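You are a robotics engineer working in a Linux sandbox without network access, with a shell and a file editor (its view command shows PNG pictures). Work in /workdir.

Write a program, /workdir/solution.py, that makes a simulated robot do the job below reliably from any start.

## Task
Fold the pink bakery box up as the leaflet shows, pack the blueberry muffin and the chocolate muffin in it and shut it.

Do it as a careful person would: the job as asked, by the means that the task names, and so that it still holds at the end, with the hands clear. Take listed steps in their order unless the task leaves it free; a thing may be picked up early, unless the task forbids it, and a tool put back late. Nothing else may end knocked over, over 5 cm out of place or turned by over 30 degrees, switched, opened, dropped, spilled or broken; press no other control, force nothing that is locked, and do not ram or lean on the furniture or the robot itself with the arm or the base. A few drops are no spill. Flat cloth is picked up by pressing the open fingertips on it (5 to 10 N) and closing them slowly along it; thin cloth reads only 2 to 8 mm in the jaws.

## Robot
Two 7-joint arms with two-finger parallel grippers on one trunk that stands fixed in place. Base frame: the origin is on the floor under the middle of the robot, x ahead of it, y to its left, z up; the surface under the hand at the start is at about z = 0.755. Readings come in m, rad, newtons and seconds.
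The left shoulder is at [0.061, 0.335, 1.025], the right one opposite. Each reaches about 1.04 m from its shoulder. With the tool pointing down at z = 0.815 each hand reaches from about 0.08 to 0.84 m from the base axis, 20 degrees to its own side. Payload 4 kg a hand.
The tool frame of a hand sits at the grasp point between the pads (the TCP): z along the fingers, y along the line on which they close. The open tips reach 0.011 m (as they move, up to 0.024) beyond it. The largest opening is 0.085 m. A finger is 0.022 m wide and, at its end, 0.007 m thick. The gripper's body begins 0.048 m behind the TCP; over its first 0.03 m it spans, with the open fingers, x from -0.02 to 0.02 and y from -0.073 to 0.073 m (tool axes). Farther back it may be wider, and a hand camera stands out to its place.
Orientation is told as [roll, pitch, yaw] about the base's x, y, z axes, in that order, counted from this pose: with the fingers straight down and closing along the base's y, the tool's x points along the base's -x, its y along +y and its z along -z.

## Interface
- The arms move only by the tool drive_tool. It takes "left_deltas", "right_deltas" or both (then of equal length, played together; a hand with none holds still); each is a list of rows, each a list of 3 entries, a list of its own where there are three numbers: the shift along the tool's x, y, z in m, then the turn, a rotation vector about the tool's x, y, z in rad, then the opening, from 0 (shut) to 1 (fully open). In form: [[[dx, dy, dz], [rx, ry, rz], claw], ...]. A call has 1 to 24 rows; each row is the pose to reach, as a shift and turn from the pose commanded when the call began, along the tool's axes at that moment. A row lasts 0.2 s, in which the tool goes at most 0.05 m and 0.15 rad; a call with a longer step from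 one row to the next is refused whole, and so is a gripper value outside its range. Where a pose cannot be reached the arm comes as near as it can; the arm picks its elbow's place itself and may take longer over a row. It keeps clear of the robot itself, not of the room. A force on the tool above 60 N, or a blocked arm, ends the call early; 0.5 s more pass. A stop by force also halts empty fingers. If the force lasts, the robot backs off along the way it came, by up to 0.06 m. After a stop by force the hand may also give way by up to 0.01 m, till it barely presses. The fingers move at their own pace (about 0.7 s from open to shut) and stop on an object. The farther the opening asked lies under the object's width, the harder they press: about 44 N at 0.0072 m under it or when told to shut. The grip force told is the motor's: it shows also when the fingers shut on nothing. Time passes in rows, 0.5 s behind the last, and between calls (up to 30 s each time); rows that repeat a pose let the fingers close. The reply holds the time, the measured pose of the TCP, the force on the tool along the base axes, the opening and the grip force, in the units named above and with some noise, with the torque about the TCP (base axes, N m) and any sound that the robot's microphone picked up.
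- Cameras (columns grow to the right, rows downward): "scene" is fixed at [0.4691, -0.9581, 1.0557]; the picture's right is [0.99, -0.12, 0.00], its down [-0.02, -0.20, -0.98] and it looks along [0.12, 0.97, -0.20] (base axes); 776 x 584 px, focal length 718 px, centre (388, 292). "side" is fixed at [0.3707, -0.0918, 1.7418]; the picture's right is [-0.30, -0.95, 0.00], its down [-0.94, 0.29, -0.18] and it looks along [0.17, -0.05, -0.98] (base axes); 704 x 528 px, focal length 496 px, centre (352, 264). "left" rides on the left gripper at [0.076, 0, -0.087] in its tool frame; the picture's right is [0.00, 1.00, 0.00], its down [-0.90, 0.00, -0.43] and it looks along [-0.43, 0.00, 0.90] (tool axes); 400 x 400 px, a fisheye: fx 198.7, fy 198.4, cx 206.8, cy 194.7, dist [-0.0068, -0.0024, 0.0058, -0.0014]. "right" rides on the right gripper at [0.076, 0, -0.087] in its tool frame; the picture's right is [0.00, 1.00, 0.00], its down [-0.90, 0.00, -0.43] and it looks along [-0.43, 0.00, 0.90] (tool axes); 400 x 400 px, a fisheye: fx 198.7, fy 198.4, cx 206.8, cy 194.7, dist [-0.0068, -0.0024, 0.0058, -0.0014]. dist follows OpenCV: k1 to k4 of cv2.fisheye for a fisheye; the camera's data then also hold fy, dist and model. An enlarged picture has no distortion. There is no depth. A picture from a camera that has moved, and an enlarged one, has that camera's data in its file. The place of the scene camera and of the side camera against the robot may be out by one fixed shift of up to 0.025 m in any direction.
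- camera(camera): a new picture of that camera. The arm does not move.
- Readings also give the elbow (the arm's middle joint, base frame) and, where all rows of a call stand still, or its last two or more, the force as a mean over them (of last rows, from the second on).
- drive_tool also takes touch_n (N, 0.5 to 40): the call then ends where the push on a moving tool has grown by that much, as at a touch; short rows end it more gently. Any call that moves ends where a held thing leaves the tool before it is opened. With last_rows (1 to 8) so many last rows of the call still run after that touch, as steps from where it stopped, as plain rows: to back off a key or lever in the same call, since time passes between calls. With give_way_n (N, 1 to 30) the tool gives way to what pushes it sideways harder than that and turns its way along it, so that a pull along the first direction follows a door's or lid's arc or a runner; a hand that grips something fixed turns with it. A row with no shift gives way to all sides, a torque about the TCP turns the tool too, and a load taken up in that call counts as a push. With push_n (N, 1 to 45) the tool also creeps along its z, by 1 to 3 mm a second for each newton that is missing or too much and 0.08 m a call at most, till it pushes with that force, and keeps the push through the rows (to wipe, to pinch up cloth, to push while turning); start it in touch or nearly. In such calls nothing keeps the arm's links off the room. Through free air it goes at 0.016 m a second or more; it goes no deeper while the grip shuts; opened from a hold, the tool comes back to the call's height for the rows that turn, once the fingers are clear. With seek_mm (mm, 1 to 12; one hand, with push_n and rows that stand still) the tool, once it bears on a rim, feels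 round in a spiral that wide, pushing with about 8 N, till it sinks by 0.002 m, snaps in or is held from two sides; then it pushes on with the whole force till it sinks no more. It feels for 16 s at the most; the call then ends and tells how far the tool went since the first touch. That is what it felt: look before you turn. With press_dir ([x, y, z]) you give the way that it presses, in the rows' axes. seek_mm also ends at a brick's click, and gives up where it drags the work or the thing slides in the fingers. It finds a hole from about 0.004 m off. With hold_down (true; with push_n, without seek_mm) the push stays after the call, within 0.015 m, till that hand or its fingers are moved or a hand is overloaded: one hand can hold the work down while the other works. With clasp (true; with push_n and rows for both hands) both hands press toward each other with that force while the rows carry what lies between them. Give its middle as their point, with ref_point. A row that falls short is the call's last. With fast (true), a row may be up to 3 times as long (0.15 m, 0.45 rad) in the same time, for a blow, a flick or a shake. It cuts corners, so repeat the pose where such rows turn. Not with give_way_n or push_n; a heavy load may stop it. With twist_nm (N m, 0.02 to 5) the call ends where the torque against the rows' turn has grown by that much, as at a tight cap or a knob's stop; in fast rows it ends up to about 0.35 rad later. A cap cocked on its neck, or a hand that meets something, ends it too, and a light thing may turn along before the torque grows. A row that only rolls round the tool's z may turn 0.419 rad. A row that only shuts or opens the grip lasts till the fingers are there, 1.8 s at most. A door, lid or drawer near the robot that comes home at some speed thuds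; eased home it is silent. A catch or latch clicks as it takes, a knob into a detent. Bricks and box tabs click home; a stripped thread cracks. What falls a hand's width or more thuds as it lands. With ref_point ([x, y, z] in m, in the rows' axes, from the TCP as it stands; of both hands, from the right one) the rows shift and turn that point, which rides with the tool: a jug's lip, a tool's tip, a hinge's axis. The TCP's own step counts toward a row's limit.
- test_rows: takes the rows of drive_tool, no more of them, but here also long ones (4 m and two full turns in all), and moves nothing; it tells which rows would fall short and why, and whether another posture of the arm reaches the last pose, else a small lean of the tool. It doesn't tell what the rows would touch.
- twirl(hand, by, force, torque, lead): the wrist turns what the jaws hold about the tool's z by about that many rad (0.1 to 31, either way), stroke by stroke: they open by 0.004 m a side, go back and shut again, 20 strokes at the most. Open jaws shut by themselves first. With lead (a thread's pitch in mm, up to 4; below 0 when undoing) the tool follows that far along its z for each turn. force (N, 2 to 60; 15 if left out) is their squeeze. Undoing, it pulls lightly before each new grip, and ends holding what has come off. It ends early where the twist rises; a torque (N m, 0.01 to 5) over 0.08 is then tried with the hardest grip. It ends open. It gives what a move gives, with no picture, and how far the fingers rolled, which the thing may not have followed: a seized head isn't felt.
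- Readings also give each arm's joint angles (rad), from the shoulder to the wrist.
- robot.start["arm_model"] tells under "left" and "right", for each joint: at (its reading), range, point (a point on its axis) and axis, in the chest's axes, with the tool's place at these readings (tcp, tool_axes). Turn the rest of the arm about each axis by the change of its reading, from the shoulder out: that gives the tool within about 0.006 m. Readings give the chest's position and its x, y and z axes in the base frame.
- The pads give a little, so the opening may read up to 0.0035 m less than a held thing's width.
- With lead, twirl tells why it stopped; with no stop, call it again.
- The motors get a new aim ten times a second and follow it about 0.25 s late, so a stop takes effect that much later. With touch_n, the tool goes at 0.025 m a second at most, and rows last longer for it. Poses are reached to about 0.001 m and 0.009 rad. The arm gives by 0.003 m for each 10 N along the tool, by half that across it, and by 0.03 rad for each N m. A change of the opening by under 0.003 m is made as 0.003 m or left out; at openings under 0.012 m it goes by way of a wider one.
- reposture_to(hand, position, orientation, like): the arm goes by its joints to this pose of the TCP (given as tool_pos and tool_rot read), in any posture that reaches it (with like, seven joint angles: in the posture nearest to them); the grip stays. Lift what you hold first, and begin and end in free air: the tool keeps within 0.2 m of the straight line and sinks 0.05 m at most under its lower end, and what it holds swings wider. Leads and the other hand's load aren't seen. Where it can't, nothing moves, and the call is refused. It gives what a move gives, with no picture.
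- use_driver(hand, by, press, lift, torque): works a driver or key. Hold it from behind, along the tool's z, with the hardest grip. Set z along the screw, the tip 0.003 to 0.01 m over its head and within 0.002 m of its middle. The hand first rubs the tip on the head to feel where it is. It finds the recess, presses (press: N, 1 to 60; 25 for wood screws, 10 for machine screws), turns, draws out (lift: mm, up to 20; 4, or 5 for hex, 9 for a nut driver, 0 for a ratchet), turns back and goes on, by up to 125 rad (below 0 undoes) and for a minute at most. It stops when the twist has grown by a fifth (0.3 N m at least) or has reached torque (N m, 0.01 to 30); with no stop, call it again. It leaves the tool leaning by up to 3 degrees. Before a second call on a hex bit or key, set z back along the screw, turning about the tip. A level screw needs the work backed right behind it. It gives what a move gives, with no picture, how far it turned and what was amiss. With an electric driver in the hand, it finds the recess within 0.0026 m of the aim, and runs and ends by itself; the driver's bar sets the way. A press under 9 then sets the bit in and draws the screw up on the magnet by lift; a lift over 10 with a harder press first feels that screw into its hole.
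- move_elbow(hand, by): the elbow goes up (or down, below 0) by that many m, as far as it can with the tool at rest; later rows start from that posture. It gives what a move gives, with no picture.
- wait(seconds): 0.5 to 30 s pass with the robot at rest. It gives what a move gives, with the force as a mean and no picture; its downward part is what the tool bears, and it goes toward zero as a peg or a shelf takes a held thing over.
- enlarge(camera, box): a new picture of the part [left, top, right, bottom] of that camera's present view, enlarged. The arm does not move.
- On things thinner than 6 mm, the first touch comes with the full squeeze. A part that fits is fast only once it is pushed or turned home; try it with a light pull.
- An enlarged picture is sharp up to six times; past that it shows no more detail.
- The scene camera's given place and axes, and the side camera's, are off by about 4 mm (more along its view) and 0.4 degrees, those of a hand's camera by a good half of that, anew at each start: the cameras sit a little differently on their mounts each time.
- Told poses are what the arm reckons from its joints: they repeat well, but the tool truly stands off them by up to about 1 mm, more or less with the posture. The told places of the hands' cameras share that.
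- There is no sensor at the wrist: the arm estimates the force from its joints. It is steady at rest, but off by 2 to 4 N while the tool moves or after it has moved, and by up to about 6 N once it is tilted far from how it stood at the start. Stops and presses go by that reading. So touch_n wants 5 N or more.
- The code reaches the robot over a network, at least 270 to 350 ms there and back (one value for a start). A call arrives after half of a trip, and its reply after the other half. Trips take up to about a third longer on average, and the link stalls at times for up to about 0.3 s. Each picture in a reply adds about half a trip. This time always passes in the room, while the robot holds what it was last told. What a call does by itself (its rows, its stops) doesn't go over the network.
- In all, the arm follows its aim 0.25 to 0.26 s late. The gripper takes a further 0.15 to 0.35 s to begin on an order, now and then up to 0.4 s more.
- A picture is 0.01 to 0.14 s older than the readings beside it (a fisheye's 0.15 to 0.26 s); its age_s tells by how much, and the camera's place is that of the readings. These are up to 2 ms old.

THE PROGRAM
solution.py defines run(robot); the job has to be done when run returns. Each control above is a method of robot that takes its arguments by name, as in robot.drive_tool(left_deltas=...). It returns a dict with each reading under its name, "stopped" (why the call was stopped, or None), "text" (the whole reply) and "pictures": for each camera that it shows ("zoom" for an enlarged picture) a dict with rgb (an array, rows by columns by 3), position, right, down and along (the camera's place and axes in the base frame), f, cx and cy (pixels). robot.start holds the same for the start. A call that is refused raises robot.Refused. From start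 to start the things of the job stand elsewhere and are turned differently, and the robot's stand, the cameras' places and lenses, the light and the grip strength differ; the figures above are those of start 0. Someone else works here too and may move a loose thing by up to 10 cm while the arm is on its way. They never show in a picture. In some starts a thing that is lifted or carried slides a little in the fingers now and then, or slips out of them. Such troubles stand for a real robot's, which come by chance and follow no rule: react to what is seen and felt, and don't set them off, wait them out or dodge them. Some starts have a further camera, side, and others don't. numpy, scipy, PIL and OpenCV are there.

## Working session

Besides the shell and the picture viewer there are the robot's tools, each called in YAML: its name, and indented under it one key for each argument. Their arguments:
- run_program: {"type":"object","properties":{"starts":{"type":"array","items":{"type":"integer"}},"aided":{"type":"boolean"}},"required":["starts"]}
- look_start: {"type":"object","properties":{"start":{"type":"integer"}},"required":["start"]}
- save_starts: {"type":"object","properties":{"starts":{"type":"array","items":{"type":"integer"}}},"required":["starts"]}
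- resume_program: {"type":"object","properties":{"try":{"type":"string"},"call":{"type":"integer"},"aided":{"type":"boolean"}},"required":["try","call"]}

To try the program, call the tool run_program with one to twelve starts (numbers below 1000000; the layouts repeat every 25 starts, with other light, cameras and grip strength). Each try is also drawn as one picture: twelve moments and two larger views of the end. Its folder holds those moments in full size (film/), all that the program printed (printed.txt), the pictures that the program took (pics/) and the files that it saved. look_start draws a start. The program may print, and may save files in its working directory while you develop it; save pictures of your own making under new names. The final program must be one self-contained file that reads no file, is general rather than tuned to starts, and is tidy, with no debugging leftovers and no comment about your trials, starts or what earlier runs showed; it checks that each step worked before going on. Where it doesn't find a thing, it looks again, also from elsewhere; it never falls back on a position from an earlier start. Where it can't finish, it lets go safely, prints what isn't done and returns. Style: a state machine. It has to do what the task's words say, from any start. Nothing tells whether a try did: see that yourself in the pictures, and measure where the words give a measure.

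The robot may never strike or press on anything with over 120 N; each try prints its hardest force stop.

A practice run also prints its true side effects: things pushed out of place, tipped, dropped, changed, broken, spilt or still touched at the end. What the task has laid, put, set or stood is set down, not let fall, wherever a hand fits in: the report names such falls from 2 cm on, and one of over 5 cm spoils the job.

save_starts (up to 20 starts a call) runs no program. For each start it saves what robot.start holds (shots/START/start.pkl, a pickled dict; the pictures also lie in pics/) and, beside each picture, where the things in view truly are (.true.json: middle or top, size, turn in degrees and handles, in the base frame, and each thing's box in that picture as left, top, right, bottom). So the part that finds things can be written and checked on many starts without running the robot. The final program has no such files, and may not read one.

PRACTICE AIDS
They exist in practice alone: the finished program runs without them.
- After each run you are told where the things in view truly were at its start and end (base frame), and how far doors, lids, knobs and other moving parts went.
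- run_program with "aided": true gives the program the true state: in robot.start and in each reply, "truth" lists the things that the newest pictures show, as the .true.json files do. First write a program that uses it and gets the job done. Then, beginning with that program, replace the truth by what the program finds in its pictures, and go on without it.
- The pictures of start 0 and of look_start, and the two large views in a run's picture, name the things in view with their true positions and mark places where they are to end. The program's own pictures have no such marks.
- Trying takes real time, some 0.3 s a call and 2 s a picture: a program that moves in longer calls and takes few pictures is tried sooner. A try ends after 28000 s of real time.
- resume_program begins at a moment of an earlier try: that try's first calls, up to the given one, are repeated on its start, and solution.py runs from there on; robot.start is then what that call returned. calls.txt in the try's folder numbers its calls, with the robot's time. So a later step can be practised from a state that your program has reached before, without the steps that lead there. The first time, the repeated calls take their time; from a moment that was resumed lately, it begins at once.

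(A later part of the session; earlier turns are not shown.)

```bash
cd /workdir; cat src/b_eyes.py
```

```text
# ---------------------------------------------------------------- the pictures

CLEAR = 0.35                                # the least score at which a muffin counts as seen


def sample(image, pixels):
    flat = np.ascontiguousarray(pixels.reshape(-1, pixels.shape[-2], 2), np.float32)
    return cv2.remap(image, flat, None, cv2.INTER_LINEAR).reshape(pixels.shape[:-1] + image.shape[2:])


def unit(vectors):
    return vectors / (np.linalg.norm(vectors, axis=-1, keepdims=True) + 1e-9)


def table_grid(xs, ys, height=0):
    return np.stack(np.broadcast_arrays(xs[:, None], ys[None, :], TABLE + height), -1)


class View:
    """One picture of a hand's camera. Its colour has three channels: light, pinkness and warmth."""

    def __init__(self, picture, pose, mount):
        self.origin, self.mount = 1000 * np.array(picture['position']), mount
        self.axes = np.array([picture[axis] for axis in ('right', 'down', 'along')])
        self.focal, self.centre = np.array([picture['f'], picture['fy']]), np.array([picture['cx'], picture['cy']])
        self.lens = np.r_[picture['dist'][::-1], 1]
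        logs = np.log(cv2.GaussianBlur(picture['rgb'].astype(np.float32), (0, 0), 0.7) + 12)
        self.colour = logs @ np.float32([[0.3, 1, 1], [0.5, -2.5, 0], [0.2, 1.5, -1]])
        weighed = self.colour * np.float32([1, 1.5, 0.7])
        self.slopes = [cv2.Sobel(weighed, cv2.CV_32F, *order, scale=1 / 8) for order in ((1, 0), (0, 1))]
        free = np.zeros(logs.shape[:2], np.uint8)
        cv2.circle(free, (len(free) // 2,) * 2, 205, 1, -1)
        half, tip = pose.gap / 2, tip_length(pose.gap)
        for side in (-1, 1):
            for outline in (((half - 2, tip + 2), (half + 16, tip + 2), (half + 36, tip - 48), (half - 2, tip - 44)),
                            ((half - 2, tip - 40), (half + 36, tip - 44), (75, -80), (0, -80), (0, -44))):
                corners = np.array([(x * (13 if z > tip - 20 else 20), side * y, z) for y, z in outline for x in (-1, 1)])
                cv2.fillConvexPoly(free, cv2.convexHull(np.int32(self.project(pose.p + corners @ pose.R.T))), 0)
        self.free = cv2.erode(free, np.ones((5, 5)), borderValue=0).astype(np.float32)

    def eye(self):
        return self.origin + self.mount[:3] @ self.axes

    def project(self, points):
        rays = (points - self.eye()) @ self.axes.T
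        rays = rays + np.cross(rays, np.radians(self.mount[3:]))
        radius = np.hypot(rays[..., 0], rays[..., 1]) + 1e-9
        angle = np.arctan2(radius, rays[..., 2])
        scale = angle * np.polyval(self.lens, np.minimum(angle, 1.3) ** 2) / radius
        return self.centre + self.focal * rays[..., :2] * scale[..., None]

    def at(self, points):
        """The colour at these points of the room, and whether each is in free view."""
        pixels = self.project(points)
        return sample(self.colour, pixels), sample(self.free, pixels) > 0.99

    def contrast(self, pixels, normals):
        """How sharply the colour changes across these pixels."""
        across = sum(sample(slope, pixels) * normals[..., i:i + 1] for i, slope in enumerate(self.slopes))
        return np.linalg.norm(across, axis=-1)


def best_peak(steps, profile, merit, reach):
    """For each profile the place of its likeliest peak near 0, and that peak's merit."""
    before, after = np.roll(profile, 1, 1), np.roll(profile, -1, 1)
    merit = merit * (profile >= before) * (profile > after) * (np.abs(steps) <= reach + 0.5)
    pick = np.arange(len(profile)), np.argmax(merit * np.exp(-0.5 * (steps / reach) ** 2), 1)
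    shift = 0.25 * (after - before)[pick] / ((2 * profile - before - after)[pick] + 1e-6)
    return steps[pick[1]] + np.clip(shift, -0.3, 0.3), merit[pick]


def rim_points():
    """Points along all edges of the flat blank, their outward normals, their panels and whether they lie on a crease."""
    found = []
    for index, (name, panel) in enumerate(PANELS.items()):
        outline = np.array(panel.outline, float)
        for a, b in zip(outline, np.roll(outline, -1, 0)):
            count, normal = max(1, round(np.linalg.norm(b - a) / 5)), unit(np.array([b[1] - a[1], a[0] - b[0]]))
            for point in a + (b - a) * (np.arange(count)[:, None] + 0.5) / count:
                beyond = [other for other, each in PANELS.items() if other != name
                          and cv2.pointPolygonTest(np.float32(each.outline), tuple(point + 0.4 * normal), False) > 0]
                if panel.parent not in beyond:
                    found.append((*point, 0, *normal, 0, index, list(PANELS).index(beyond[0]) if beyond else 0))
    found = np.array(found)
    return found[:, :3], found[:, 3:6], found[:, 6].astype(int), found[:, 7].astype(int)


def panel_map():
    """Which panel lies at each half millimetre of the flat blank, counted from 1."""
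    image = np.zeros((1024, 1024), np.uint8)
    for index, panel in enumerate(PANELS.values()):
        cv2.fillPoly(image, [np.int32(np.round(2 * np.array(panel.outline) + 512))], index + 1)
    return image


RIM, RIM_NORMAL, RIM_PANEL, RIM_CHILD = rim_points()
PANEL_MAP = panel_map()


def stacked_frames(box):
    frames = box.frames()
    return tuple(np.array([frames[name][i] for name in PANELS]) for i in (0, 1))


def card_ahead(frames, eye, points):
    """For each point, how far along the ray from the eye the first card lies (inf where there is none)."""
    R, shift = frames
    start, rays = np.einsum('pi,pij->pj', eye - shift, R), unit(points - eye) @ R
    distance = -start[:, 2:] / np.where(np.abs(rays[..., 2]) < 1e-6, 1e-6, rays[..., 2])
    cell = np.clip(2 * (start[:, None, :2] + distance[..., None] * rays[..., :2]) + 512.5, 0, 1023).astype(int)
    hit = (PANEL_MAP[cell[..., 1], cell[..., 0]] == np.arange(1, len(R) + 1)[:, None]) & (distance > 0)
    return np.where(hit, distance, np.inf).min(0)


class Edges:
    """The edges of a box that a view should show."""

    def __init__(self, box, view):
        self.view = view
        frames, eye = stacked_frames(box), view.eye()
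        R, shift = frames[0][RIM_PANEL], frames[1][RIM_PANEL]
        points = np.einsum('nij,nj->ni', R, RIM) + shift
        rays, along = unit(points - eye), np.einsum('nij,nj->ni', R, np.cross(W, RIM_NORMAL))
        facing = -np.sum(rays * R[..., 2], 1)
        aside = np.cross(rays, along) * np.sign(facing)[:, None]
        distance, bend = np.linalg.norm(points - eye, axis=1), np.abs(list(box.folds.values()))[RIM_CHILD]
        pixels = view.project(points)
        shown = ((RIM_CHILD == 0) | (bend > 40)) & (sample(view.free, pixels) > 0.99)
        shown &= (card_ahead(frames, eye, points) > distance - 3) & (np.linalg.norm(aside, axis=1) > 0.25)
        shown &= (pixels > 3).all(1) & (pixels < len(view.free) - 4).all(1)
        self.index = np.flatnonzero(shown)
        points, aside, distance, self.pixels = points[shown], unit(aside[shown]), distance[shown], pixels[shown]
        self.flat = RIM[shown] + HALF * np.outer(np.sign(facing[shown]), W)
        tangent = view.project(points + along[shown]) - self.pixels
        self.normals = unit(tangent[:, ::-1] * (1, -1))
        self.normals *= np.sign(np.sum(self.normals * (view.project(points + aside) - self.pixels), 1))[:, None]
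        sides = [np.isfinite(card_ahead(frames, eye, points + aside * distance[:, None] * way)) for way in (-0.012, 0.012)]
        self.outline = sides[0].astype(int) - sides[1]
        behind = card_ahead(frames, eye, points + aside * distance[:, None] * 0.012)
        self.seam = (RIM_CHILD[shown] == 0) & (np.abs(behind - distance) < 5)
        self.cut = ((RIM_CHILD == 0) & (np.einsum('ni,nij,nj->n', rays, R, RIM_NORMAL) < -0.4))[shown] & ~self.seam
        self.thickness = np.sum((self.place(frames) - self.pixels) * self.normals, 1)

    def place(self, frames):
        R, shift = (each[RIM_PANEL[self.index]] for each in frames)
        return self.view.project(np.einsum('nij,nj->ni', R, self.flat) + shift)

    def measure(self, frames, reach):
        """How far along its normal each edge is seen from where it should be, and how clearly.

        An edge of the outline is pinker on its inner side, and a cut edge that faces the camera is a white line.
        """
        view, steps = self.view, np.arange(-reach - 3, reach + 3.1, 0.5)
        line = self.place(frames)[:, None] + steps[:, None] * self.normals[:, None]
        free, colour, contrast = sample(view.free, line), sample(view.colour, line), view.contrast(line, self.normals[:, None])
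        before, after = np.roll(colour, 4, 1), np.roll(colour, -4, 1)
        outline = self.outline[:, None]
        favour = np.where(outline, np.clip(outline * (before - after)[..., 1] / 0.1, 0, 1), 0.5 * ~self.seam[:, None])
        error, clear = best_peak(steps, contrast, np.tanh(contrast / 0.12) * favour * free, reach)
        whiter = np.maximum(colour - np.maximum(before, after), 0)[..., 0]
        middle, white = best_peak(steps, colour[..., 0], np.tanh(whiter / 0.2) * free, reach)
        use = self.cut & (white > 0.5)
        return np.where(use, middle + self.thickness, error), np.where(use, white, clear)


def refine(boxes, views, loose=(), reaches=(6, 4, 3, 2, 2), mounts=None):
    """Moves each box until its edges lie on those of its views; loose creases may turn, and so may camera mounts."""
    size = 3 + len(loose)
    first = np.concatenate([[box.x, box.y, box.yaw] + [box.folds[name] for name in loose] for box in boxes]
                           + [np.zeros(6) for _ in mounts or ()])
    spread = np.array(([30, 30, 15] + [8] * len(loose)) * len(boxes) + [2.5, 2.5, 3.5, 0.25, 0.25, 0.25] * len(mounts or ()))

    def unpack(values):
        for i, hand in enumerate(mounts or ()):
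            mounts[hand][:] = values[size * len(boxes) + 6 * i:][:6]
        return [Box(*part[:3], {**box.folds, **dict(zip(loose, part[3:]))})
                for box, part in zip(boxes, values[:size * len(boxes)].reshape(-1, size))]
    values = first.copy()
    for reach in reaches:
        edges = [[Edges(box, view) for view in group] for box, group in zip(unpack(values), views)]

        def across(values):
            frames = [stacked_frames(box) for box in unpack(values)]
            return np.concatenate([np.sum(each.place(frame) * each.normals, 1)
                                   for frame, group in zip(frames, edges) for each in group])
        error, clear = np.hstack([each.measure(stacked_frames(box), reach)
                                  for box, group in zip(unpack(values), edges) for each in group])
        here = across(values)
        slope = np.column_stack([(across(values + nudge) - here) / 0.05 for nudge in 0.05 * np.eye(len(values))])
        step = np.zeros(len(values))
        for scale in np.geomspace(reach, max(0.5, reach / 4), 5):
            weight = clear ** 2 / (1 + ((error - slope @ step) / scale) ** 2) ** 2
            step = np.linalg.solve(slope.T * weight @ slope + np.diag(spread ** -2.0),
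                                   slope.T * weight @ error + (first - values) / spread ** 2)
        values = values + step
    return unpack(values)


def support(box, views):
    """For each of the box's expected edge points, how clearly the views show it, and whether it is on the outline."""
    found = []
    for view in views:
        edges = Edges(box, view)
        error, clear = edges.measure(stacked_frames(box), 2)
        found.append(np.array([clear * np.exp(-0.5 * (error / 1.5) ** 2), edges.outline != 0])[:, ~edges.seam])
    return np.hstack(found)


def evidence(box, views):
    clear, outline = support(box, views)
    return np.sum(clear - np.where(outline, 0.3, 0.15))


def agreement(box, views):
    """The share of the box's expected outline that the views show."""
    clear, outline = support(box, views)
    return np.sum(outline * (clear > 0.2)) / max(outline.sum(), 60)


def locked(box):
    """The angles that rolled side walls hold fast."""
    folds = {}
    for hand in filter(box.rolled, NAME):
        folds.update({NAME[hand] + part: 89.4 for part in (' outer', ' top', ' inner', ' front ear', ' back ear')}, front=89.6)
    return folds


def settle(box, views, creases):
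    """Fits a box that is roughly in place, and tries each of these creases at all angles."""
    def fit(box, reaches):
        standing = ['back', 'lid', 'tuck', 'front'] if box.folds['back'] > 40 else []
        loose = [name for name in PANELS if name in creases + standing and name not in locked(box)]
        return refine([box.folded(locked(box))], [views], loose, reaches)[0]
    expected = box.folds
    box = fit(box, (8, 6, 4))
    for name in creases:
        def merit(angle):
            return evidence(box.folded({name: angle}), views) + 3 * np.exp(-0.5 * ((angle - expected[name]) / 8) ** 2)
        box = box.folded({name: max([box.folds[name], *np.arange(-12.0, 112, 3)], key=merit)})
    return fit(box, (4, 3, 2, 2))


def relocate(box, views):
    """Searches the surroundings for a box of this shape."""
    R, shift = stacked_frames(box)
    rows, columns = np.nonzero(PANEL_MAP[::24, ::24])
    panel, flat = PANEL_MAP[24 * rows, 24 * columns] - 1, np.c_[12 * columns - 256, 12 * rows - 256, 0 * rows]
    points = np.einsum('nij,nj->ni', R[panel], flat) + shift[panel] - box.c
    places = box.c + table_grid(*[np.arange(-132, 133, 6.0)] * 2, -TABLE).reshape(-1, 3)
    best = (-np.inf,)
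    for yaw in range(-40, 41, 5):
        score = 0
        for view in views:
            colour, free = view.at(places[:, None] + points @ rot(W, yaw).T)
            score = score + np.where(free, np.clip(colour[..., 1], 0, 0.33), 0.2).mean(1)
        best = max(best, (score.max(), *places[score.argmax(), :2], box.yaw + yaw))
    return Box(*best[1:], box.folds)


def find_blank(views):
    """Searches the whole table for the flat blank."""
    xs, ys = np.arange(100, 1100, 5.0), np.arange(-700, 500, 5.0)
    colours, free = map(np.array, zip(*(view.at(table_grid(xs, ys)) for view in views)))
    pink = np.sum(np.clip(colours[..., 1], -0.1, 0.4) * free, 0) / np.maximum(free.sum(0), 1)
    pink = np.float32(np.where(free.any(0), pink, 0.12))
    best = (-np.inf,)
    for yaw in range(-180, 180, 3):
        offsets = table_grid(np.arange(-54, 55) * 5.0, np.arange(-54, 55) * 5.0) @ rot(W, yaw)
        inside = np.float32(sample(PANEL_MAP, 2 * offsets[..., :2] + 512) > 0)
        shape = inside - cv2.blur(inside, (7, 7))
        _, score, _, (column, row) = cv2.minMaxLoc(cv2.filter2D(pink, -1, shape))
        best = max(best, (score, xs[row], ys[column], yaw))
    return Box(*best[1:])


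def find_table_edge(views, box):
    """The table's near edge, as the x where it crosses y = 0 and its slope dx/dy."""
    xs, ys = np.arange(box.x - 330, box.x), np.arange(-500, 200, 10.0)
    grid = table_grid(xs, ys)
    covered = cv2.dilate(sample(PANEL_MAP, 2 * box.local(grid)[..., :2] + 512), np.ones((15, 3))) > 0
    steps = 0
    for view in views:
        colour, free = view.at(grid)
        red = (0.6 * colour[..., 2] + 0.4 * colour[..., 1]).astype(np.float32)
        wide = cv2.filter2D(red, -1, np.float32([-1] * 14 + [0] + [1] * 14)[:, None] / 14)
        narrow = cv2.filter2D(red, -1, np.float32([-1] * 3 + [0] + [1] * 3)[:, None] / 3)
        usable = cv2.erode(np.uint8(free & ~covered), np.ones((29, 1)), borderValue=0)
        steps = steps + usable * np.sqrt(np.clip(wide, 0, 0.3) * np.clip(narrow, 0, 0.3))
    scores = []
    for slope in np.arange(-0.15, 0.15, 0.004):
        rows = np.arange(len(xs))[:, None] + slope * ys
        sums = sample(np.float32(steps), np.stack(np.broadcast_arrays(np.arange(len(ys)), rows), -1)).mean(1)
        scores.append((sums.max(), xs[sums.argmax()], slope))
    score, x, slope = max(scores)
    return (x, slope) if score > 0.025 else None


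def find_muffin(view, name, middle, span, height):
    """Looks within this span of a place for a muffin that stands at this height; tells how clear it is and its foot.

    Its top is a disc with a sharp rim: dull brown, or yellow with dark berries.
    """
    steps = np.arange(-span - 40, span + 41.0)
    grid = table_grid(middle[0] + steps, middle[1] + steps, height + CAP)
    colour, free = view.at(grid)
    light, pink, warm = np.moveaxis(cv2.medianBlur(colour, 5), -1, 0)
    radius = np.hypot(*np.mgrid[-40:41, -40:41])
    disc, ring = radius < 24, (radius > 31) & (radius < 38)

    def mean(image, part):
        return cv2.filter2D(np.float32(image * free), -1, np.float32(part / part.sum()))
    if name.startswith('blueberry'):
        yellow = cv2.morphologyEx(np.clip((-0.15 - pink) / 0.25, 0, 1), cv2.MORPH_CLOSE, np.ones((9, 9)))
        soft = cv2.GaussianBlur(colour[..., 0], (0, 0), 1.5)
        xx, xy, yy = (cv2.Sobel(soft, cv2.CV_32F, *order, scale=1 / 4) for order in ((2, 0), (1, 1), (0, 2)))
        berries = np.clip(((xx + yy) / 2 - np.hypot((xx - yy) / 2, xy) - 0.005) / 0.005, 0, 1) * yellow * (warm > 0.3)
        studded = cv2.dilate(mean(berries, disc) - 2 * mean(berries, radius > 27), np.ones((9, 9)))
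        alike = (mean(yellow, disc) - 0.2 * mean(yellow, ring)) * np.clip(studded / 0.04, 0, 1)
    else:
        brown = np.exp(-((pink - 0.08) / 0.25) ** 2 - ((warm - 0.52) / 0.25) ** 2) * np.clip((5.1 - light) / 0.4, 0, 1)
        alike = mean(brown, disc) - 0.5 * mean(brown, ring)
    weighed = cv2.GaussianBlur(colour * np.float32([1, 2.5, 2]), (0, 0), 1.2)
    slopes = [cv2.Sobel(weighed, cv2.CV_32F, *order, scale=1 / 8) for order in ((0, 1), (1, 0))]
    rim = 0
    for a in range(0, 180, 6):
        across = np.tanh(np.linalg.norm(slopes[0] * float(cos(a)) + slopes[1] * float(sin(a)), axis=-1) / 0.1) * free
        for side in (-27, 27):
            rim = rim + np.roll(across, (round(side * cos(a)), round(side * sin(a))), (0, 1)) / 60
    score = cv2.GaussianBlur(np.float32(rim * alike), (0, 0), 1)[40:-40, 40:-40]
    return score.max(), grid[40:-40, 40:-40].reshape(-1, 3)[score.argmax()] - CAP * W


def cross_check(views, name, middle, span):
    """The foot of a muffin that two views show at one place, on the board or on the table; else None."""
    options = []
    for height in (BOARD_TOP, 0):
        (first, a), (second, b) = (find_muffin(view, name, middle, span, height) for view in views)
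        options.append((np.linalg.norm(a - b), min(first, second), b))
    apart, score, foot = min(options, key=lambda option: option[0])
    return foot if apart < 8 and score > CLEAR else None


class Eyes:
    """Follows the box with the hands' cameras, and learns from the flat blank how these sit on their mounts."""

    def __init__(self, arms):
        self.arms, self.mounts = arms, {hand: np.zeros(6) for hand in NAME}
        self.blanks, self.groups = [], []

    def view(self, hand):
        picture = self.arms.call('camera', camera=NAME[hand])['pictures'][NAME[hand]]
        return View(picture, self.arms.measured(hand), self.mounts[hand])

    def find_blank(self):
        """The flat blank, and the table's edge in front of it."""
        views = [self.view(hand) for hand in NAME]
        box, = refine([find_blank(views)], [views])
        edge = find_table_edge(views, box)
        if agreement(box, views) < 0.5 or edge is None:
            raise Trouble("the blank or the table's edge is not in sight")
        self.blanks, self.groups = [box], [views]
        return box, edge

    def track(self, box, expected):
        """Finds the box again after a move that should have set these creases; None where it is not in sight."""
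        views, creases = [self.view(hand) for hand in NAME], [name for name in PANELS if name in expected and 'top' not in name]
        guesses = [box.folded(expected), box][:2 if expected else 1]

        def likeliest(boxes):
            return max(boxes, key=lambda each: evidence(each, views) + 5 * (each is boxes[0]))
        found = likeliest([settle(guess, views, creases) for guess in guesses])
        if agreement(found, views) < 0.6:
            found = likeliest([found] + [settle(relocate(guess, views), views, creases) for guess in guesses])
        if agreement(found, views) < 0.5:
            return None
        return found if any(found.folds.values()) else self.calibrate(found, views, box)

    def calibrate(self, blank, views, before):
        if before is self.blanks[-1] and np.linalg.norm(blank.c - before.c) < 8 and abs(blank.yaw - before.yaw) < 2:
            self.groups[-1] += views
        else:
            self.blanks.append(blank)
            self.groups.append(views)
        self.blanks = refine(self.blanks, self.groups, (), (4, 3, 2, 2), self.mounts)
        return self.blanks[-1]
```

```bash
cd /workdir; cat src/c_moves.py
```

```text
# ---------------------------------------------------------------- the folds

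PARK = (175, -25, 125), attitude(45)
SCOOP = attitude(15, 25, 90)
LID_CREASE = np.array([0, 44.5, 62.7])
ELBOWS_OUT = {LEFT: [-0.35, 1.05, -1.28, 1.95, 0.9, 0.4, 0.35], RIGHT: [-1.35, 1.08, -1.22, 1.7, 0.25, 1.15, 1.7]}
GENTLE = 47                                 # the opening that holds a muffin with about 3 N, which leaves no dent
FRONT_GRIP = np.array([25, -44.5, 42]), attitude(35)


def under_front_edge(edge):
    """The fingertip that carries the front wall's free edge on its side."""
    tip = edge - 11 * SCOOP[:, 0] + 16 * SCOOP[:, 2]
    return (35, tip[1], tip[2]), SCOOP, 0, 14


def rolling(outer, inner, lean, depth):
    """One finger on the inner wall and one behind the outer wall, which stand at these angles."""
    R, foot = attitude(lean, 8, 270), np.array([WIDTH, -4, HALF])
    spread, behind = -R[:, 1], outward(outer - 90)
    point = foot + WALL * outward(outer) + 4.9 * outward(outer + inner / 2) + depth * outward(outer + inner)
    normal = outward(outer + inner - 90)
    first = point + normal * (HALF - (FINGER * (0, 1, 1) @ R.T @ normal).min())
    gap = 57 if inner < 90 else min(70, (HALF + (foot - first) @ behind) / (spread @ behind))
    return first + spread * gap / 2, R, gap, 15


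def straddling(crease, out, angle, R):
    """The near finger on a flap of the upright lid, folded by this angle, and the far one behind the lid."""
    point = crease + 34 * (out * cos(angle) - V * sin(angle))
    first = clear_of(point, V * cos(angle) + out * sin(angle), R, [-np.sign(R[1, 1])])
    gap = np.interp(angle, (90, 120), (70, 35)) if angle < 120 else crease[1] + HALF - first[1]
    return first + V * gap / 2, R, gap, 14


def pinching(lid, tuck, gap=40):
    """The near finger on the tuck and the far one on the lid, their ridge between the two."""
    ridge, lean = LID_CREASE + LID * backward(90 + lid), min(12, lid / 4)
    depth = (gap * cos(lid - lean) - HALF * (1 - cos(tuck))) / sin(tuck)
    near = ridge + depth * backward(90 + lid + tuck) + HALF * backward(lid + tuck)
    return near + backward(lean) * gap / 2 + 3.4 * W, attitude(18, lean), gap, 7


def pressing(lid, lean, gap):
    """The far finger on the middle of the lid and the near one clear of it."""
    far = LID_CREASE + 47 * backward(90 + lid) + HALF * backward(lid)
    return far - backward(lean) * gap / 2 + 3.4 * W, attitude(18, lean), gap, 5


class Hands:
    """The two hands' moves on the box. Each fold begins and ends with both hands parked beside the box."""

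    def __init__(self, arms):
        self.arms, self.box, self.taken_from = arms, None, None

    def go(self, ways, check=None, **options):
        self.arms.go({hand: [self.box.pose(hand, *pose) for pose in way] for hand, way in ways.items()}, check, **options)

    def park(self):
        """Parks both hands, with the elbows out so that the wrists can turn freely."""
        self.go({hand: [PARK] for hand in NAME})
        for hand, joints in ELBOWS_OUT.items():
            now = self.arms.read(hand, 'joint angles')
            if abs(now[2] - joints[2]) > 0.2 or now[5] < 0:
                self.arms.reposture(hand, self.box.pose(hand, *PARK), joints)

    def stay(self, seconds):
        self.arms.call('wait', seconds=seconds)

    def retreat(self):
        """Puts back a muffin that is still held, lets go of the card and draws both hands out."""
        arms = self.arms
        if self.taken_from is not None:
            held = arms.aim[LEFT]
            if held.p[2] > self.over(self.taken_from, 24, held.gap).p[2] and self.holding():
                arms.go({LEFT: [held._replace(p=np.r_[held.p[:2], TABLE + 110]), self.over(self.taken_from, 90, held.gap),
                                self.over(self.taken_from, 18, held.gap, 15)]})
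            arms.grip(LEFT, 60)
        self.taken_from = None
        for hand in NAME:
            if arms.aim[hand].gap == 0 and arms.measured(hand).gap > 1:
                arms.grip(hand, 22)
        arms.go({hand: pose._replace(p=pose.p - pose.R[:, 2] * np.clip(TABLE + 150 - pose.p[2], 0, 90), step=15)
                 for hand, pose in arms.aim.items()})
        if self.box:
            self.park()

    def pull_free(self, end, shift):
        """Holds the board down at this end and drags the blank out from under it by this shift."""
        start, goal, R = self.box, Box(self.box.x + shift[0], self.box.y + shift[1], self.box.yaw), attitude(8)

        def on_board(w, step=45):
            return end.pose(LEFT, (0, 0, w), attitude(), 70, step)

        def on_floor(box, w, step=45):
            return box.pose(RIGHT, (40, 5, w), R, 50, step)
        self.arms.go({LEFT: [on_board(110), on_board(20, 25), on_board(10, 5)],
                      RIGHT: [on_floor(start, 110), on_floor(start, 10, 25), on_floor(start, -1, 5), on_floor(goal, -1, 8),
                              on_floor(goal, 10, 5)]})
        self.arms.go({LEFT: [on_board(20, 5), on_board(130)], RIGHT: [on_floor(goal, 20), on_floor(goal, 130)]})
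        self.box = goal
        self.survey()

    def survey(self):
        """Takes both hands high up on either side of the flat blank."""
        spot = Box(self.box.x - 30, self.box.y, -90)
        self.arms.go({hand: spot.pose(hand, (230, 0, 200), attitude(35)) for hand in NAME})

    def slide(self, goal):
        """Cages the flat blank at two opposite inside corners and slides it to the goal."""
        start, diagonal = self.box, 1 if self.box.yaw > goal.yaw - 3 else -1

        def corners(box, spare, w, step):
            return [box.pose(hand, (123.7 + spare, -hand * diagonal * (51.5 + spare), w), attitude(), 0, step)
                    for hand in NAME]
        a, b = np.array([start.x, start.y, start.yaw]), np.array([goal.x, goal.y, goal.yaw + 5 * diagonal])
        path = [Box(*a + (b - a) * (f, min(1, 1.5 * f), f)) for f in np.linspace(0, 1, 7)[1:]] + [goal]
        way = [corners(start, 9, 80, 45), corners(start, 9, 8, 30), corners(start, 9, -1.5, 5), corners(start, 2, -1.5, 5)]
        way += [corners(box, 2, -1.5, 9) for box in path]
        way += [corners(goal, 1, -1.5, 3), corners(goal, 6, 3, 5), corners(goal, 6, 80, 45)]
        self.arms.go(dict(zip(NAME, map(list, zip(*way)))))
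        self.box = goal
        self.park()

    def lift_lid(self):
        """Breaks the back crease by tilting the floor up from the table's edge, so that the lid rises."""
        R = attitude(25)
        press = clear_of(np.array([30, 68, HALF]), W, R)

        def tilt(floor, front):
            return under_front_edge(DEPTH * V + 2 * DEPTH * backward(180 - floor) + WALL * backward(180 - floor - front))
        self.go({RIGHT: [(press + 25 * W, R), (press + 5 * W, R, 0, 15), (press - 7 * W, R, 0, 6)],
                 LEFT: [((35, -140, 60), SCOOP)]})
        self.go({LEFT: [((35, -135, -18), SCOOP)] + [tilt(*angles) for angles in (
            (0, -5), (0, 5), (0, 15), (2, 25), (6, 33), (14, 38), (25, 40), (36, 42), (48, 44))]})
        self.stay(3)
        self.go({LEFT: [tilt(30, 35), tilt(15, 25), ((35, -140, 60), SCOOP), ((90, -130, 120), SCOOP)]})
        self.go({RIGHT: [(press + 10 * W, R, 0, 6), ((120, 55, 120), R)]})
        self.park()

    def fold_back(self):
        """Gets under the raised lid, stands the back wall up and folds it far over, so that it stays up."""
        hold = attitude(25, 50, 270)
        press = clear_of(np.array([45, -22, HALF]), W, hold)

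        def behind_lid(back, lid, along, off, u, camera):
            tip = DEPTH * V + WALL * backward(back) + along * backward(back + lid) + off * backward(back + lid - 90)
            return tip + u * U, attitude(45, 0, camera), 0, 15

        def on_wall(back, lean=45):
            R = attitude(lean, 0, 90)
            return clear_of((40, DEPTH, HALF) + 50 * backward(back), backward(back - 90), R), R, 0, 12
        under, nearer = attitude(45, 0, 0), attitude(42, 12, 0)
        self.go({LEFT: [(press + (10, -20, 80), hold), (press + 10 * W, hold, 0, 25), (press - 10 * W, hold, 0, 6)],
                 RIGHT: [((175, 110, 120), under), ((145, 205, 80), nearer)]})
        self.go({RIGHT: [((110, 205, 40), nearer), ((95, 205, 14), attitude(45, 6, 0)), ((50, 202, 14), under, 0, 15)]
                 + [behind_lid(*pose) for pose in (
                     (22, 5, 102, 24, 48, 10), (35, 12, 102, 24, 48, 30), (48, 20, 102, 20, 48, 55),
                     (60, 28, 102, 14, 48, 80), (72, 35, 102, 12, 48, 90), (80, 28, 50, 13, 44, 90),
                     (86, 20, 15, 13, 40, 90))]
                 + [on_wall(90), on_wall(105), on_wall(120), on_wall(135, 42), on_wall(150, 38)]})
        self.stay(5)
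        self.go({RIGHT: [on_wall(a) for a in (130, 110, 90, 75)] + [((175, 100, 100), attitude(45, 0, 90))]})
        self.go({LEFT: [(press + 5 * W, hold, 0, 6), (press + (10, -20, 80), hold)],
                 RIGHT: [((180, 100, 110), attitude(45, 0, 90))]})
        self.park()

    def fold_front(self):
        """Takes the front wall up from the table's edge and folds it far over, so that it stays up."""
        hold = attitude(50, 0, 90)
        press = clear_of(np.array([58, 27, HALF]), W, hold)

        def on_wall(a):
            if a < 105:
                return under_front_edge(-DEPTH * V + WALL * backward(180 - a))
            return clear_of((35, -DEPTH, HALF) + 47 * backward(180 - a), backward(270 - a), SCOOP), SCOOP, 0, 14
        self.go({RIGHT: [((170, -5, 100), hold), (press + (20, -8, 20), hold), (press + 5 * W, hold, 0, 15),
                         (press - 9 * W, hold, 0, 6)],
                 LEFT: [((35, -140, 60), SCOOP)]})
        self.go({LEFT: [((35, -135, -18), SCOOP)] + [on_wall(a) for a in (*range(-5, 150, 10), 156)]})
        self.stay(6)
        self.go({LEFT: [on_wall(a) for a in (135, 115, 95, 75)] + [((55, -100, 105), SCOOP)]})
        self.go({RIGHT: [(press + 5 * W, hold, 0, 6), (press + (80, -25, 100), hold)]})
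        self.park()

    def fold_ears(self, hand, ends):
        """Folds the ears at these ends (1 back, -1 front) far in, while the other hand holds the floor down."""
        R, hold = attitude(55, 0, 90), attitude(12, 0, 270)
        press = clear_of(np.array([0, -14, HALF]), W, hold)

        def on_ear(end, a):
            point = np.array([73.5 + 28 * cos(a), end * (DEPTH - 28 * sin(a)), 12])
            return clear_of(point, np.array([sin(a), end * cos(a), 0]), R), R, 0, 12
        self.go({-hand: [(press + (20, 0, 100), hold), (press + 12 * W, hold, 0, 25), (press - 10 * W, hold, 0, 6)],
                 hand: [((155, -20, 100), R), ((150, 0, 28), R)]})
        for end in ends:
            self.go({hand: [((150, 80 * end, 20), R), ((102, 80 * end, 12), R)]
                     + [on_ear(end, a) for a in (*range(-15, 156, 15), 159)]})
            self.stay(6)
            self.go({hand: [on_ear(end, a) for a in (135, 115, 95, 75)] + [((150, 10 * end, 24), R)]})
        self.go({-hand: [(press + 10 * W, hold, 0, 6), (press + (20, 0, 100), hold)],
                 hand: [((155, 0, 30), R), ((155, -20, 100), R)]})
        self.park()

    def hold_front(self, holder, meanwhile):
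        """One hand takes the box by its front wall, while the other goes to this pose."""
        grip, R = FRONT_GRIP
        self.go({holder: [(grip + (25, -3, 45), R, 50), (grip, R, 50, 20)] + [(grip, R, gap) for gap in (30, 15, 0, 0, 0)],
                 -holder: [meanwhile]})
        if not 0.3 < self.arms.measured(holder).gap < 4:
            raise Trouble('the front wall is not between the fingers')

    def free_front(self, holder):
        grip, R = FRONT_GRIP
        self.arms.grip(holder, 40)
        self.go({holder: [(grip + (30, 0, 50), R, 40, 25)]})

    def lean_back(self):
        """Leans the back wall out before the side walls can lock it, which leaves room for a hand in the box."""
        R = attitude(25, 0, 270)

        def on_wall(a):
            return clear_of((35, DEPTH, HALF) + 52 * backward(a), backward(a + 90), R), R, 0, 8
        self.hold_front(LEFT, ((55, 5, 100), R))
        self.go({RIGHT: [((38, 15, 55), R, 0, 25)] + [on_wall(a) for a in (85, 70, 55, 55, 55, 55, 75)]
                 + [((45, 20, 70), R), ((70, 0, 115), R)]})
        self.free_front(LEFT)
        self.park()

    def fold_side(self, hand):
        """Tilts the box to get under a side wall, stands that up and rolls its inner wall over the ears."""
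        R, holder, (grip, hold) = attitude(45), -hand, FRONT_GRIP
        tilt, pivot = rot(V, 12), WIDTH * U

        def on_wall(a):
            return clear_of((WIDTH, -8, 0) + 50 * outward(a), outward(a - 90), R), R, 0, 12
        self.hold_front(holder, ((228, -8, 60), R))
        self.go({holder: [(grip + 4 * W, hold, 0, 3)]})
        self.go({holder: [(pivot + tilt @ (grip + 8 * W - pivot), tilt @ hold, 0, 10)], hand: [((225, -8, 16), R)]})
        self.go({hand: [((178, -8, 16), R, 0, 20)]})
        self.go({holder: [(grip, hold, 0, 5)]})
        self.go({hand: [on_wall(a) for a in (45, 60, 75, 91)]})
        self.stay(4)
        way = [rolling(*pose) for pose in (
            (50, 0, 45, 35), (62, 30, 45, 38), (72, 50, 45, 40), (82, 70, 42, 42), (90, 90, 36, 42),
            (90, 110, 28, 42), (90, 125, 16, 44), (90, 138, 5, 46), (90, 146, -3, 46))]
        low = way[-1][0][2]
        for gap, lean, rise in ((26, -2, 0.5), (21, -1, 1), (16, 0, 1.5), (11, 0, 2), (6, 0, 2.5), (0, 0, 2.5)):
            way += [((76.6 - max(gap, 6) / 2, -4, low + rise), attitude(lean, 8, 270), gap, 15)] * 2
        self.go({hand: [on_wall(70), on_wall(50), ((190, -4, 70), attitude(45, 4, 225), 50)] + way + way[-2:]})
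        self.arms.grip(hand, 20)
        self.seat(hand)

    def seat(self, hand):
        """Wipes the inner wall's tab into its slot, presses on the wall's top to click it home, and lets go."""
        astride, R = attitude(0, 8, 270), attitude(8, 5, 270)
        self.go({hand: [((73.4, -2, 15), astride, 20, 15), ((83.5, -2, 15), astride, 20, 4), ((83.5, -2, 6), astride, 20, 3),
                        ((73.4, -2, 6), astride, 20, 5), ((73.4, -8, 76), astride, 20, 20)]
                 + [((71.5, -6, 76), R, 0)] * 3 + [((71.5, -6, 68), R, 0, 8)] + [((71.5, -6, 60), R, 0, 3)] * 2
                 + [((71.5, -6, 70), R, 0, 5), ((82, -10, 110), R), ((150, -20, 125), attitude(25, 4, 250))]})
        self.free_front(-hand)
        self.park()

    def latch(self, hand):
        """Seats a side wall that is rolled but has not clicked."""
        astride = attitude(0, 8, 270)
        self.hold_front(-hand, ((150, -20, 125), attitude(25, 4, 250), 28))
        self.go({hand: [((75, -12, 100), astride, 28), ((73.4, -8, 76), astride, 28), ((73.4, -6, 45), astride, 28, 15)]})
        self.seat(hand)

    def hold_side(self):
        """The left hand takes the box by its left wall."""
        R = attitude(0, 22, 270)
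        self.go({LEFT: [((76, -42, 105), R, 30), ((73.4, -30, 78), R, 30), ((73.4, -18, 48), R, 30, 15),
                        ((73.4, -18, 48), R, 15)]})
        if not 4 < self.arms.grip(LEFT, 0) < 10:
            raise Trouble('the side wall is not between the fingers')

    def free_side(self):
        self.arms.grip(LEFT, 25)
        self.go({LEFT: [((73.4, -42, 105), attitude(0, 22, 270), 25)]})

    def over(self, muffin, height, gap, step=45):
        """The left hand's pose with its fingertips this far above the muffin's foot, leaning toward its shoulder."""
        spot = Box(*muffin[:2], np.degrees(np.arctan2(muffin[1] - 335, muffin[0] - 60)))
        return spot.pose(LEFT, (0, 0, muffin[2] - TABLE + height), attitude(12), gap, step)

    def hover(self, spot, height):
        self.arms.go({LEFT: self.over(spot, height, 75)})

    def peer(self):
        """Takes the left hand's camera over the open box."""
        self.go({LEFT: [((40, 0, 125), attitude(12), 75)]})

    def holding(self):
        """Whether the left hand feels a muffin between its fingers."""
        for _ in range(2):
            self.stay(0.7)
            if self.arms.read(LEFT, 'grasp_force') > 0.5:
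                return True
        return False

    def pack(self, muffin, place):
        """Takes the muffin gently by its rim, carries it low and sets it down in the box at this u."""
        arms, R = self.arms, attitude(12)

        def check():
            if not self.holding():
                raise Trouble('the muffin is not between the fingers')
        self.taken_from = muffin
        arms.go({LEFT: [self.over(muffin, 60, 75), self.over(muffin, 18, 75, 25), self.over(muffin, 18, 58)]})
        arms.go({LEFT: [self.over(muffin, 18, GENTLE)] * 6})
        check()
        arms.go({LEFT: self.over(muffin, 34, GENTLE, 10)}, check)
        check()
        self.go({LEFT: [((165, 0, 46), R, GENTLE, 25), ((135, 0, 96), R, GENTLE, 20), ((-place, 8, 96), R, GENTLE, 20),
                        ((-place, 13, 70), R, GENTLE, 15), ((-place, 14, 20), R, GENTLE, 10)]}, check)
        self.taken_from = None
        self.go({LEFT: [((-place, 15, 20), R, 56)] * 4 + [((-place, 15, 60), R, 56, 10), ((-place, 0, 125), R, 56)]})
        self.park()

    def fold_tuck(self):
        """Creases the tuck only a little: its spring against the front wall is what keeps the lid shut."""
        R, crease = attitude(32), np.array([5, 47.5, 147.2])
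        way = [straddling(crease, W, a, R) for a in (0, 15, 30, 45, 60, 75, 90, 105, 112)]
        self.go({LEFT: [((150, -25, 170), attitude(45), 70), ((150, 110, 200), attitude(45), 70), ((30, 110, 200), R, 70), ((5, 110, 182), R, 70)] + way + way[-1:] * 3})
        self.stay(2)
        self.go({LEFT: way[7:2:-1] + [(way[3][0] + (25, 0, 35), R, 70), ((150, 60, 200), attitude(45), 70)]})

    def fold_wing(self, hand):
        R, crease = attitude(75), np.array([67.6, 47.5, 110])
        way = [straddling(crease, U, a, R) for a in (*range(0, 151, 15), 163)]
        self.go({hand: [((155, 40, 160), R, 70), ((150, 115, 120), R, 70), ((100, 115, 110), R, 70)] + way + way[-1:] * 3})
        self.stay(5)
        self.go({hand: way[10:5:-1] + [((155, 45, 120), R, 70)]})

    def fold_far_flaps(self):
        """The right hand clamps the lid upright by its wing's root; the left folds the tuck and the other wing."""
        folds = self.box.folds

        def clamp(u, back, lid, gap, step=45):
            tip = (u, DEPTH, HALF) + WALL * backward(back) + 21 * backward(back + lid)
            return tip, attitude(85, back + lid - 90), gap, step
        back, lid = folds['back'], folds['lid']
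        self.hold_side()
        self.go({RIGHT: [clamp(170, back, lid, 60), clamp(130, back, lid, 60), clamp(56, back, lid, 60, 20)]
                 + [clamp(56, back, lid, gap) for gap in (40, 20, 0, 0, 0)]})
        if not 0.3 < self.arms.measured(RIGHT).gap < 4:
            raise Trouble('the lid is not between the fingers')
        self.go({RIGHT: [clamp(56, (back + 86) / 2, lid / 2, 0, 5), clamp(56, 86, 4, 0, 5)]})
        self.free_side()
        if folds['tuck'] < 45:
            self.fold_tuck()
        else:
            self.go({LEFT: [PARK]})
        if folds['left wing'] < 85:
            self.fold_wing(LEFT)
        self.arms.grip(RIGHT, 50)
        self.go({RIGHT: [clamp(160, 86, 4, 50)]})
        self.park()

    def fold_near_wing(self):
        self.hold_side()
        self.fold_wing(RIGHT)
        self.free_side()
        self.park()

    def backing(self, end, spare, step=45):
        """The right hand's finger beside the back wall (end 1) or the front wall (end -1)."""
        R = attitude(55, 12 if end < 0 else -8, 90)
        return clear_of(np.array([50, end * (DEPTH + spare), 42]), end * V, R), R, 0, step

    def beside(self, end):
        tip, R, _, _ = self.backing(end, 14)
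        return tip + (65, 0, 20), R

    def shut(self):
        """Holds the tuck against the wings, steers it in behind the front wall and presses the lid home."""
        lid, tuck = np.clip(self.box.folds['lid'] - 3, 0, 44), max(54, self.box.folds['tuck'] - 6)
        tip, R, gap, _ = pinching(lid, tuck)
        self.go({RIGHT: [self.beside(1), self.backing(1, 14, 25), self.backing(1, -1, 6)],
                 LEFT: [((130, -5, 215), attitude(30), gap), ((*tip[:2], 215), attitude(24), gap), (tip + 10 * W, R, gap, 20)]})
        self.go({LEFT: [pinching(lid, a) for a in np.linspace(tuck, 108, 6)]
                 + [pinching(*pose) for pose in ((10, 110), (20, 111), (30, 113), (40, 117), (46, 120)) if pose[0] > lid]})
        self.go({LEFT: [pinching(*pose) for pose in ((51, 120), (56, 120), (60, 116), (65, 111), (70, 106), (75, 102))]},
                touch_n=12)
        self.go({RIGHT: [self.backing(1, 8, 6), self.beside(1), self.beside(-1), self.backing(-1, 14, 25),
                         self.backing(-1, 0, 6)]})
        self.go({LEFT: [pressing(75, 9, 46), pressing(76, 5, 54), pressing(78, 2, 64)]
                 + [pressing(a, 2, 70) for a in (80, 84, 88, 92, 96)]})
        self.square_up()

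    def press_home(self):
        """Presses a lid that is nearly shut and squares the front wall."""
        tip, R, gap, _ = pressing(80, 2, 70)
        self.go({LEFT: [(tip + (30, 0, 50), R, gap), (tip, R, gap, 20), pressing(96, 2, 70)],
                 RIGHT: [self.beside(-1), self.backing(-1, 16, 25)]})
        self.square_up()

    def square_up(self):
        self.go({RIGHT: [self.backing(-1, -3, 4)]})
        self.stay(3)
        tip, R, gap, _ = pressing(80, 2, 70)
        self.go({LEFT: [(tip, R, gap, 6), (tip + (30, 0, 60), R, gap)],
                 RIGHT: [self.backing(-1, 10, 6), self.beside(-1)]})
        self.park()
```

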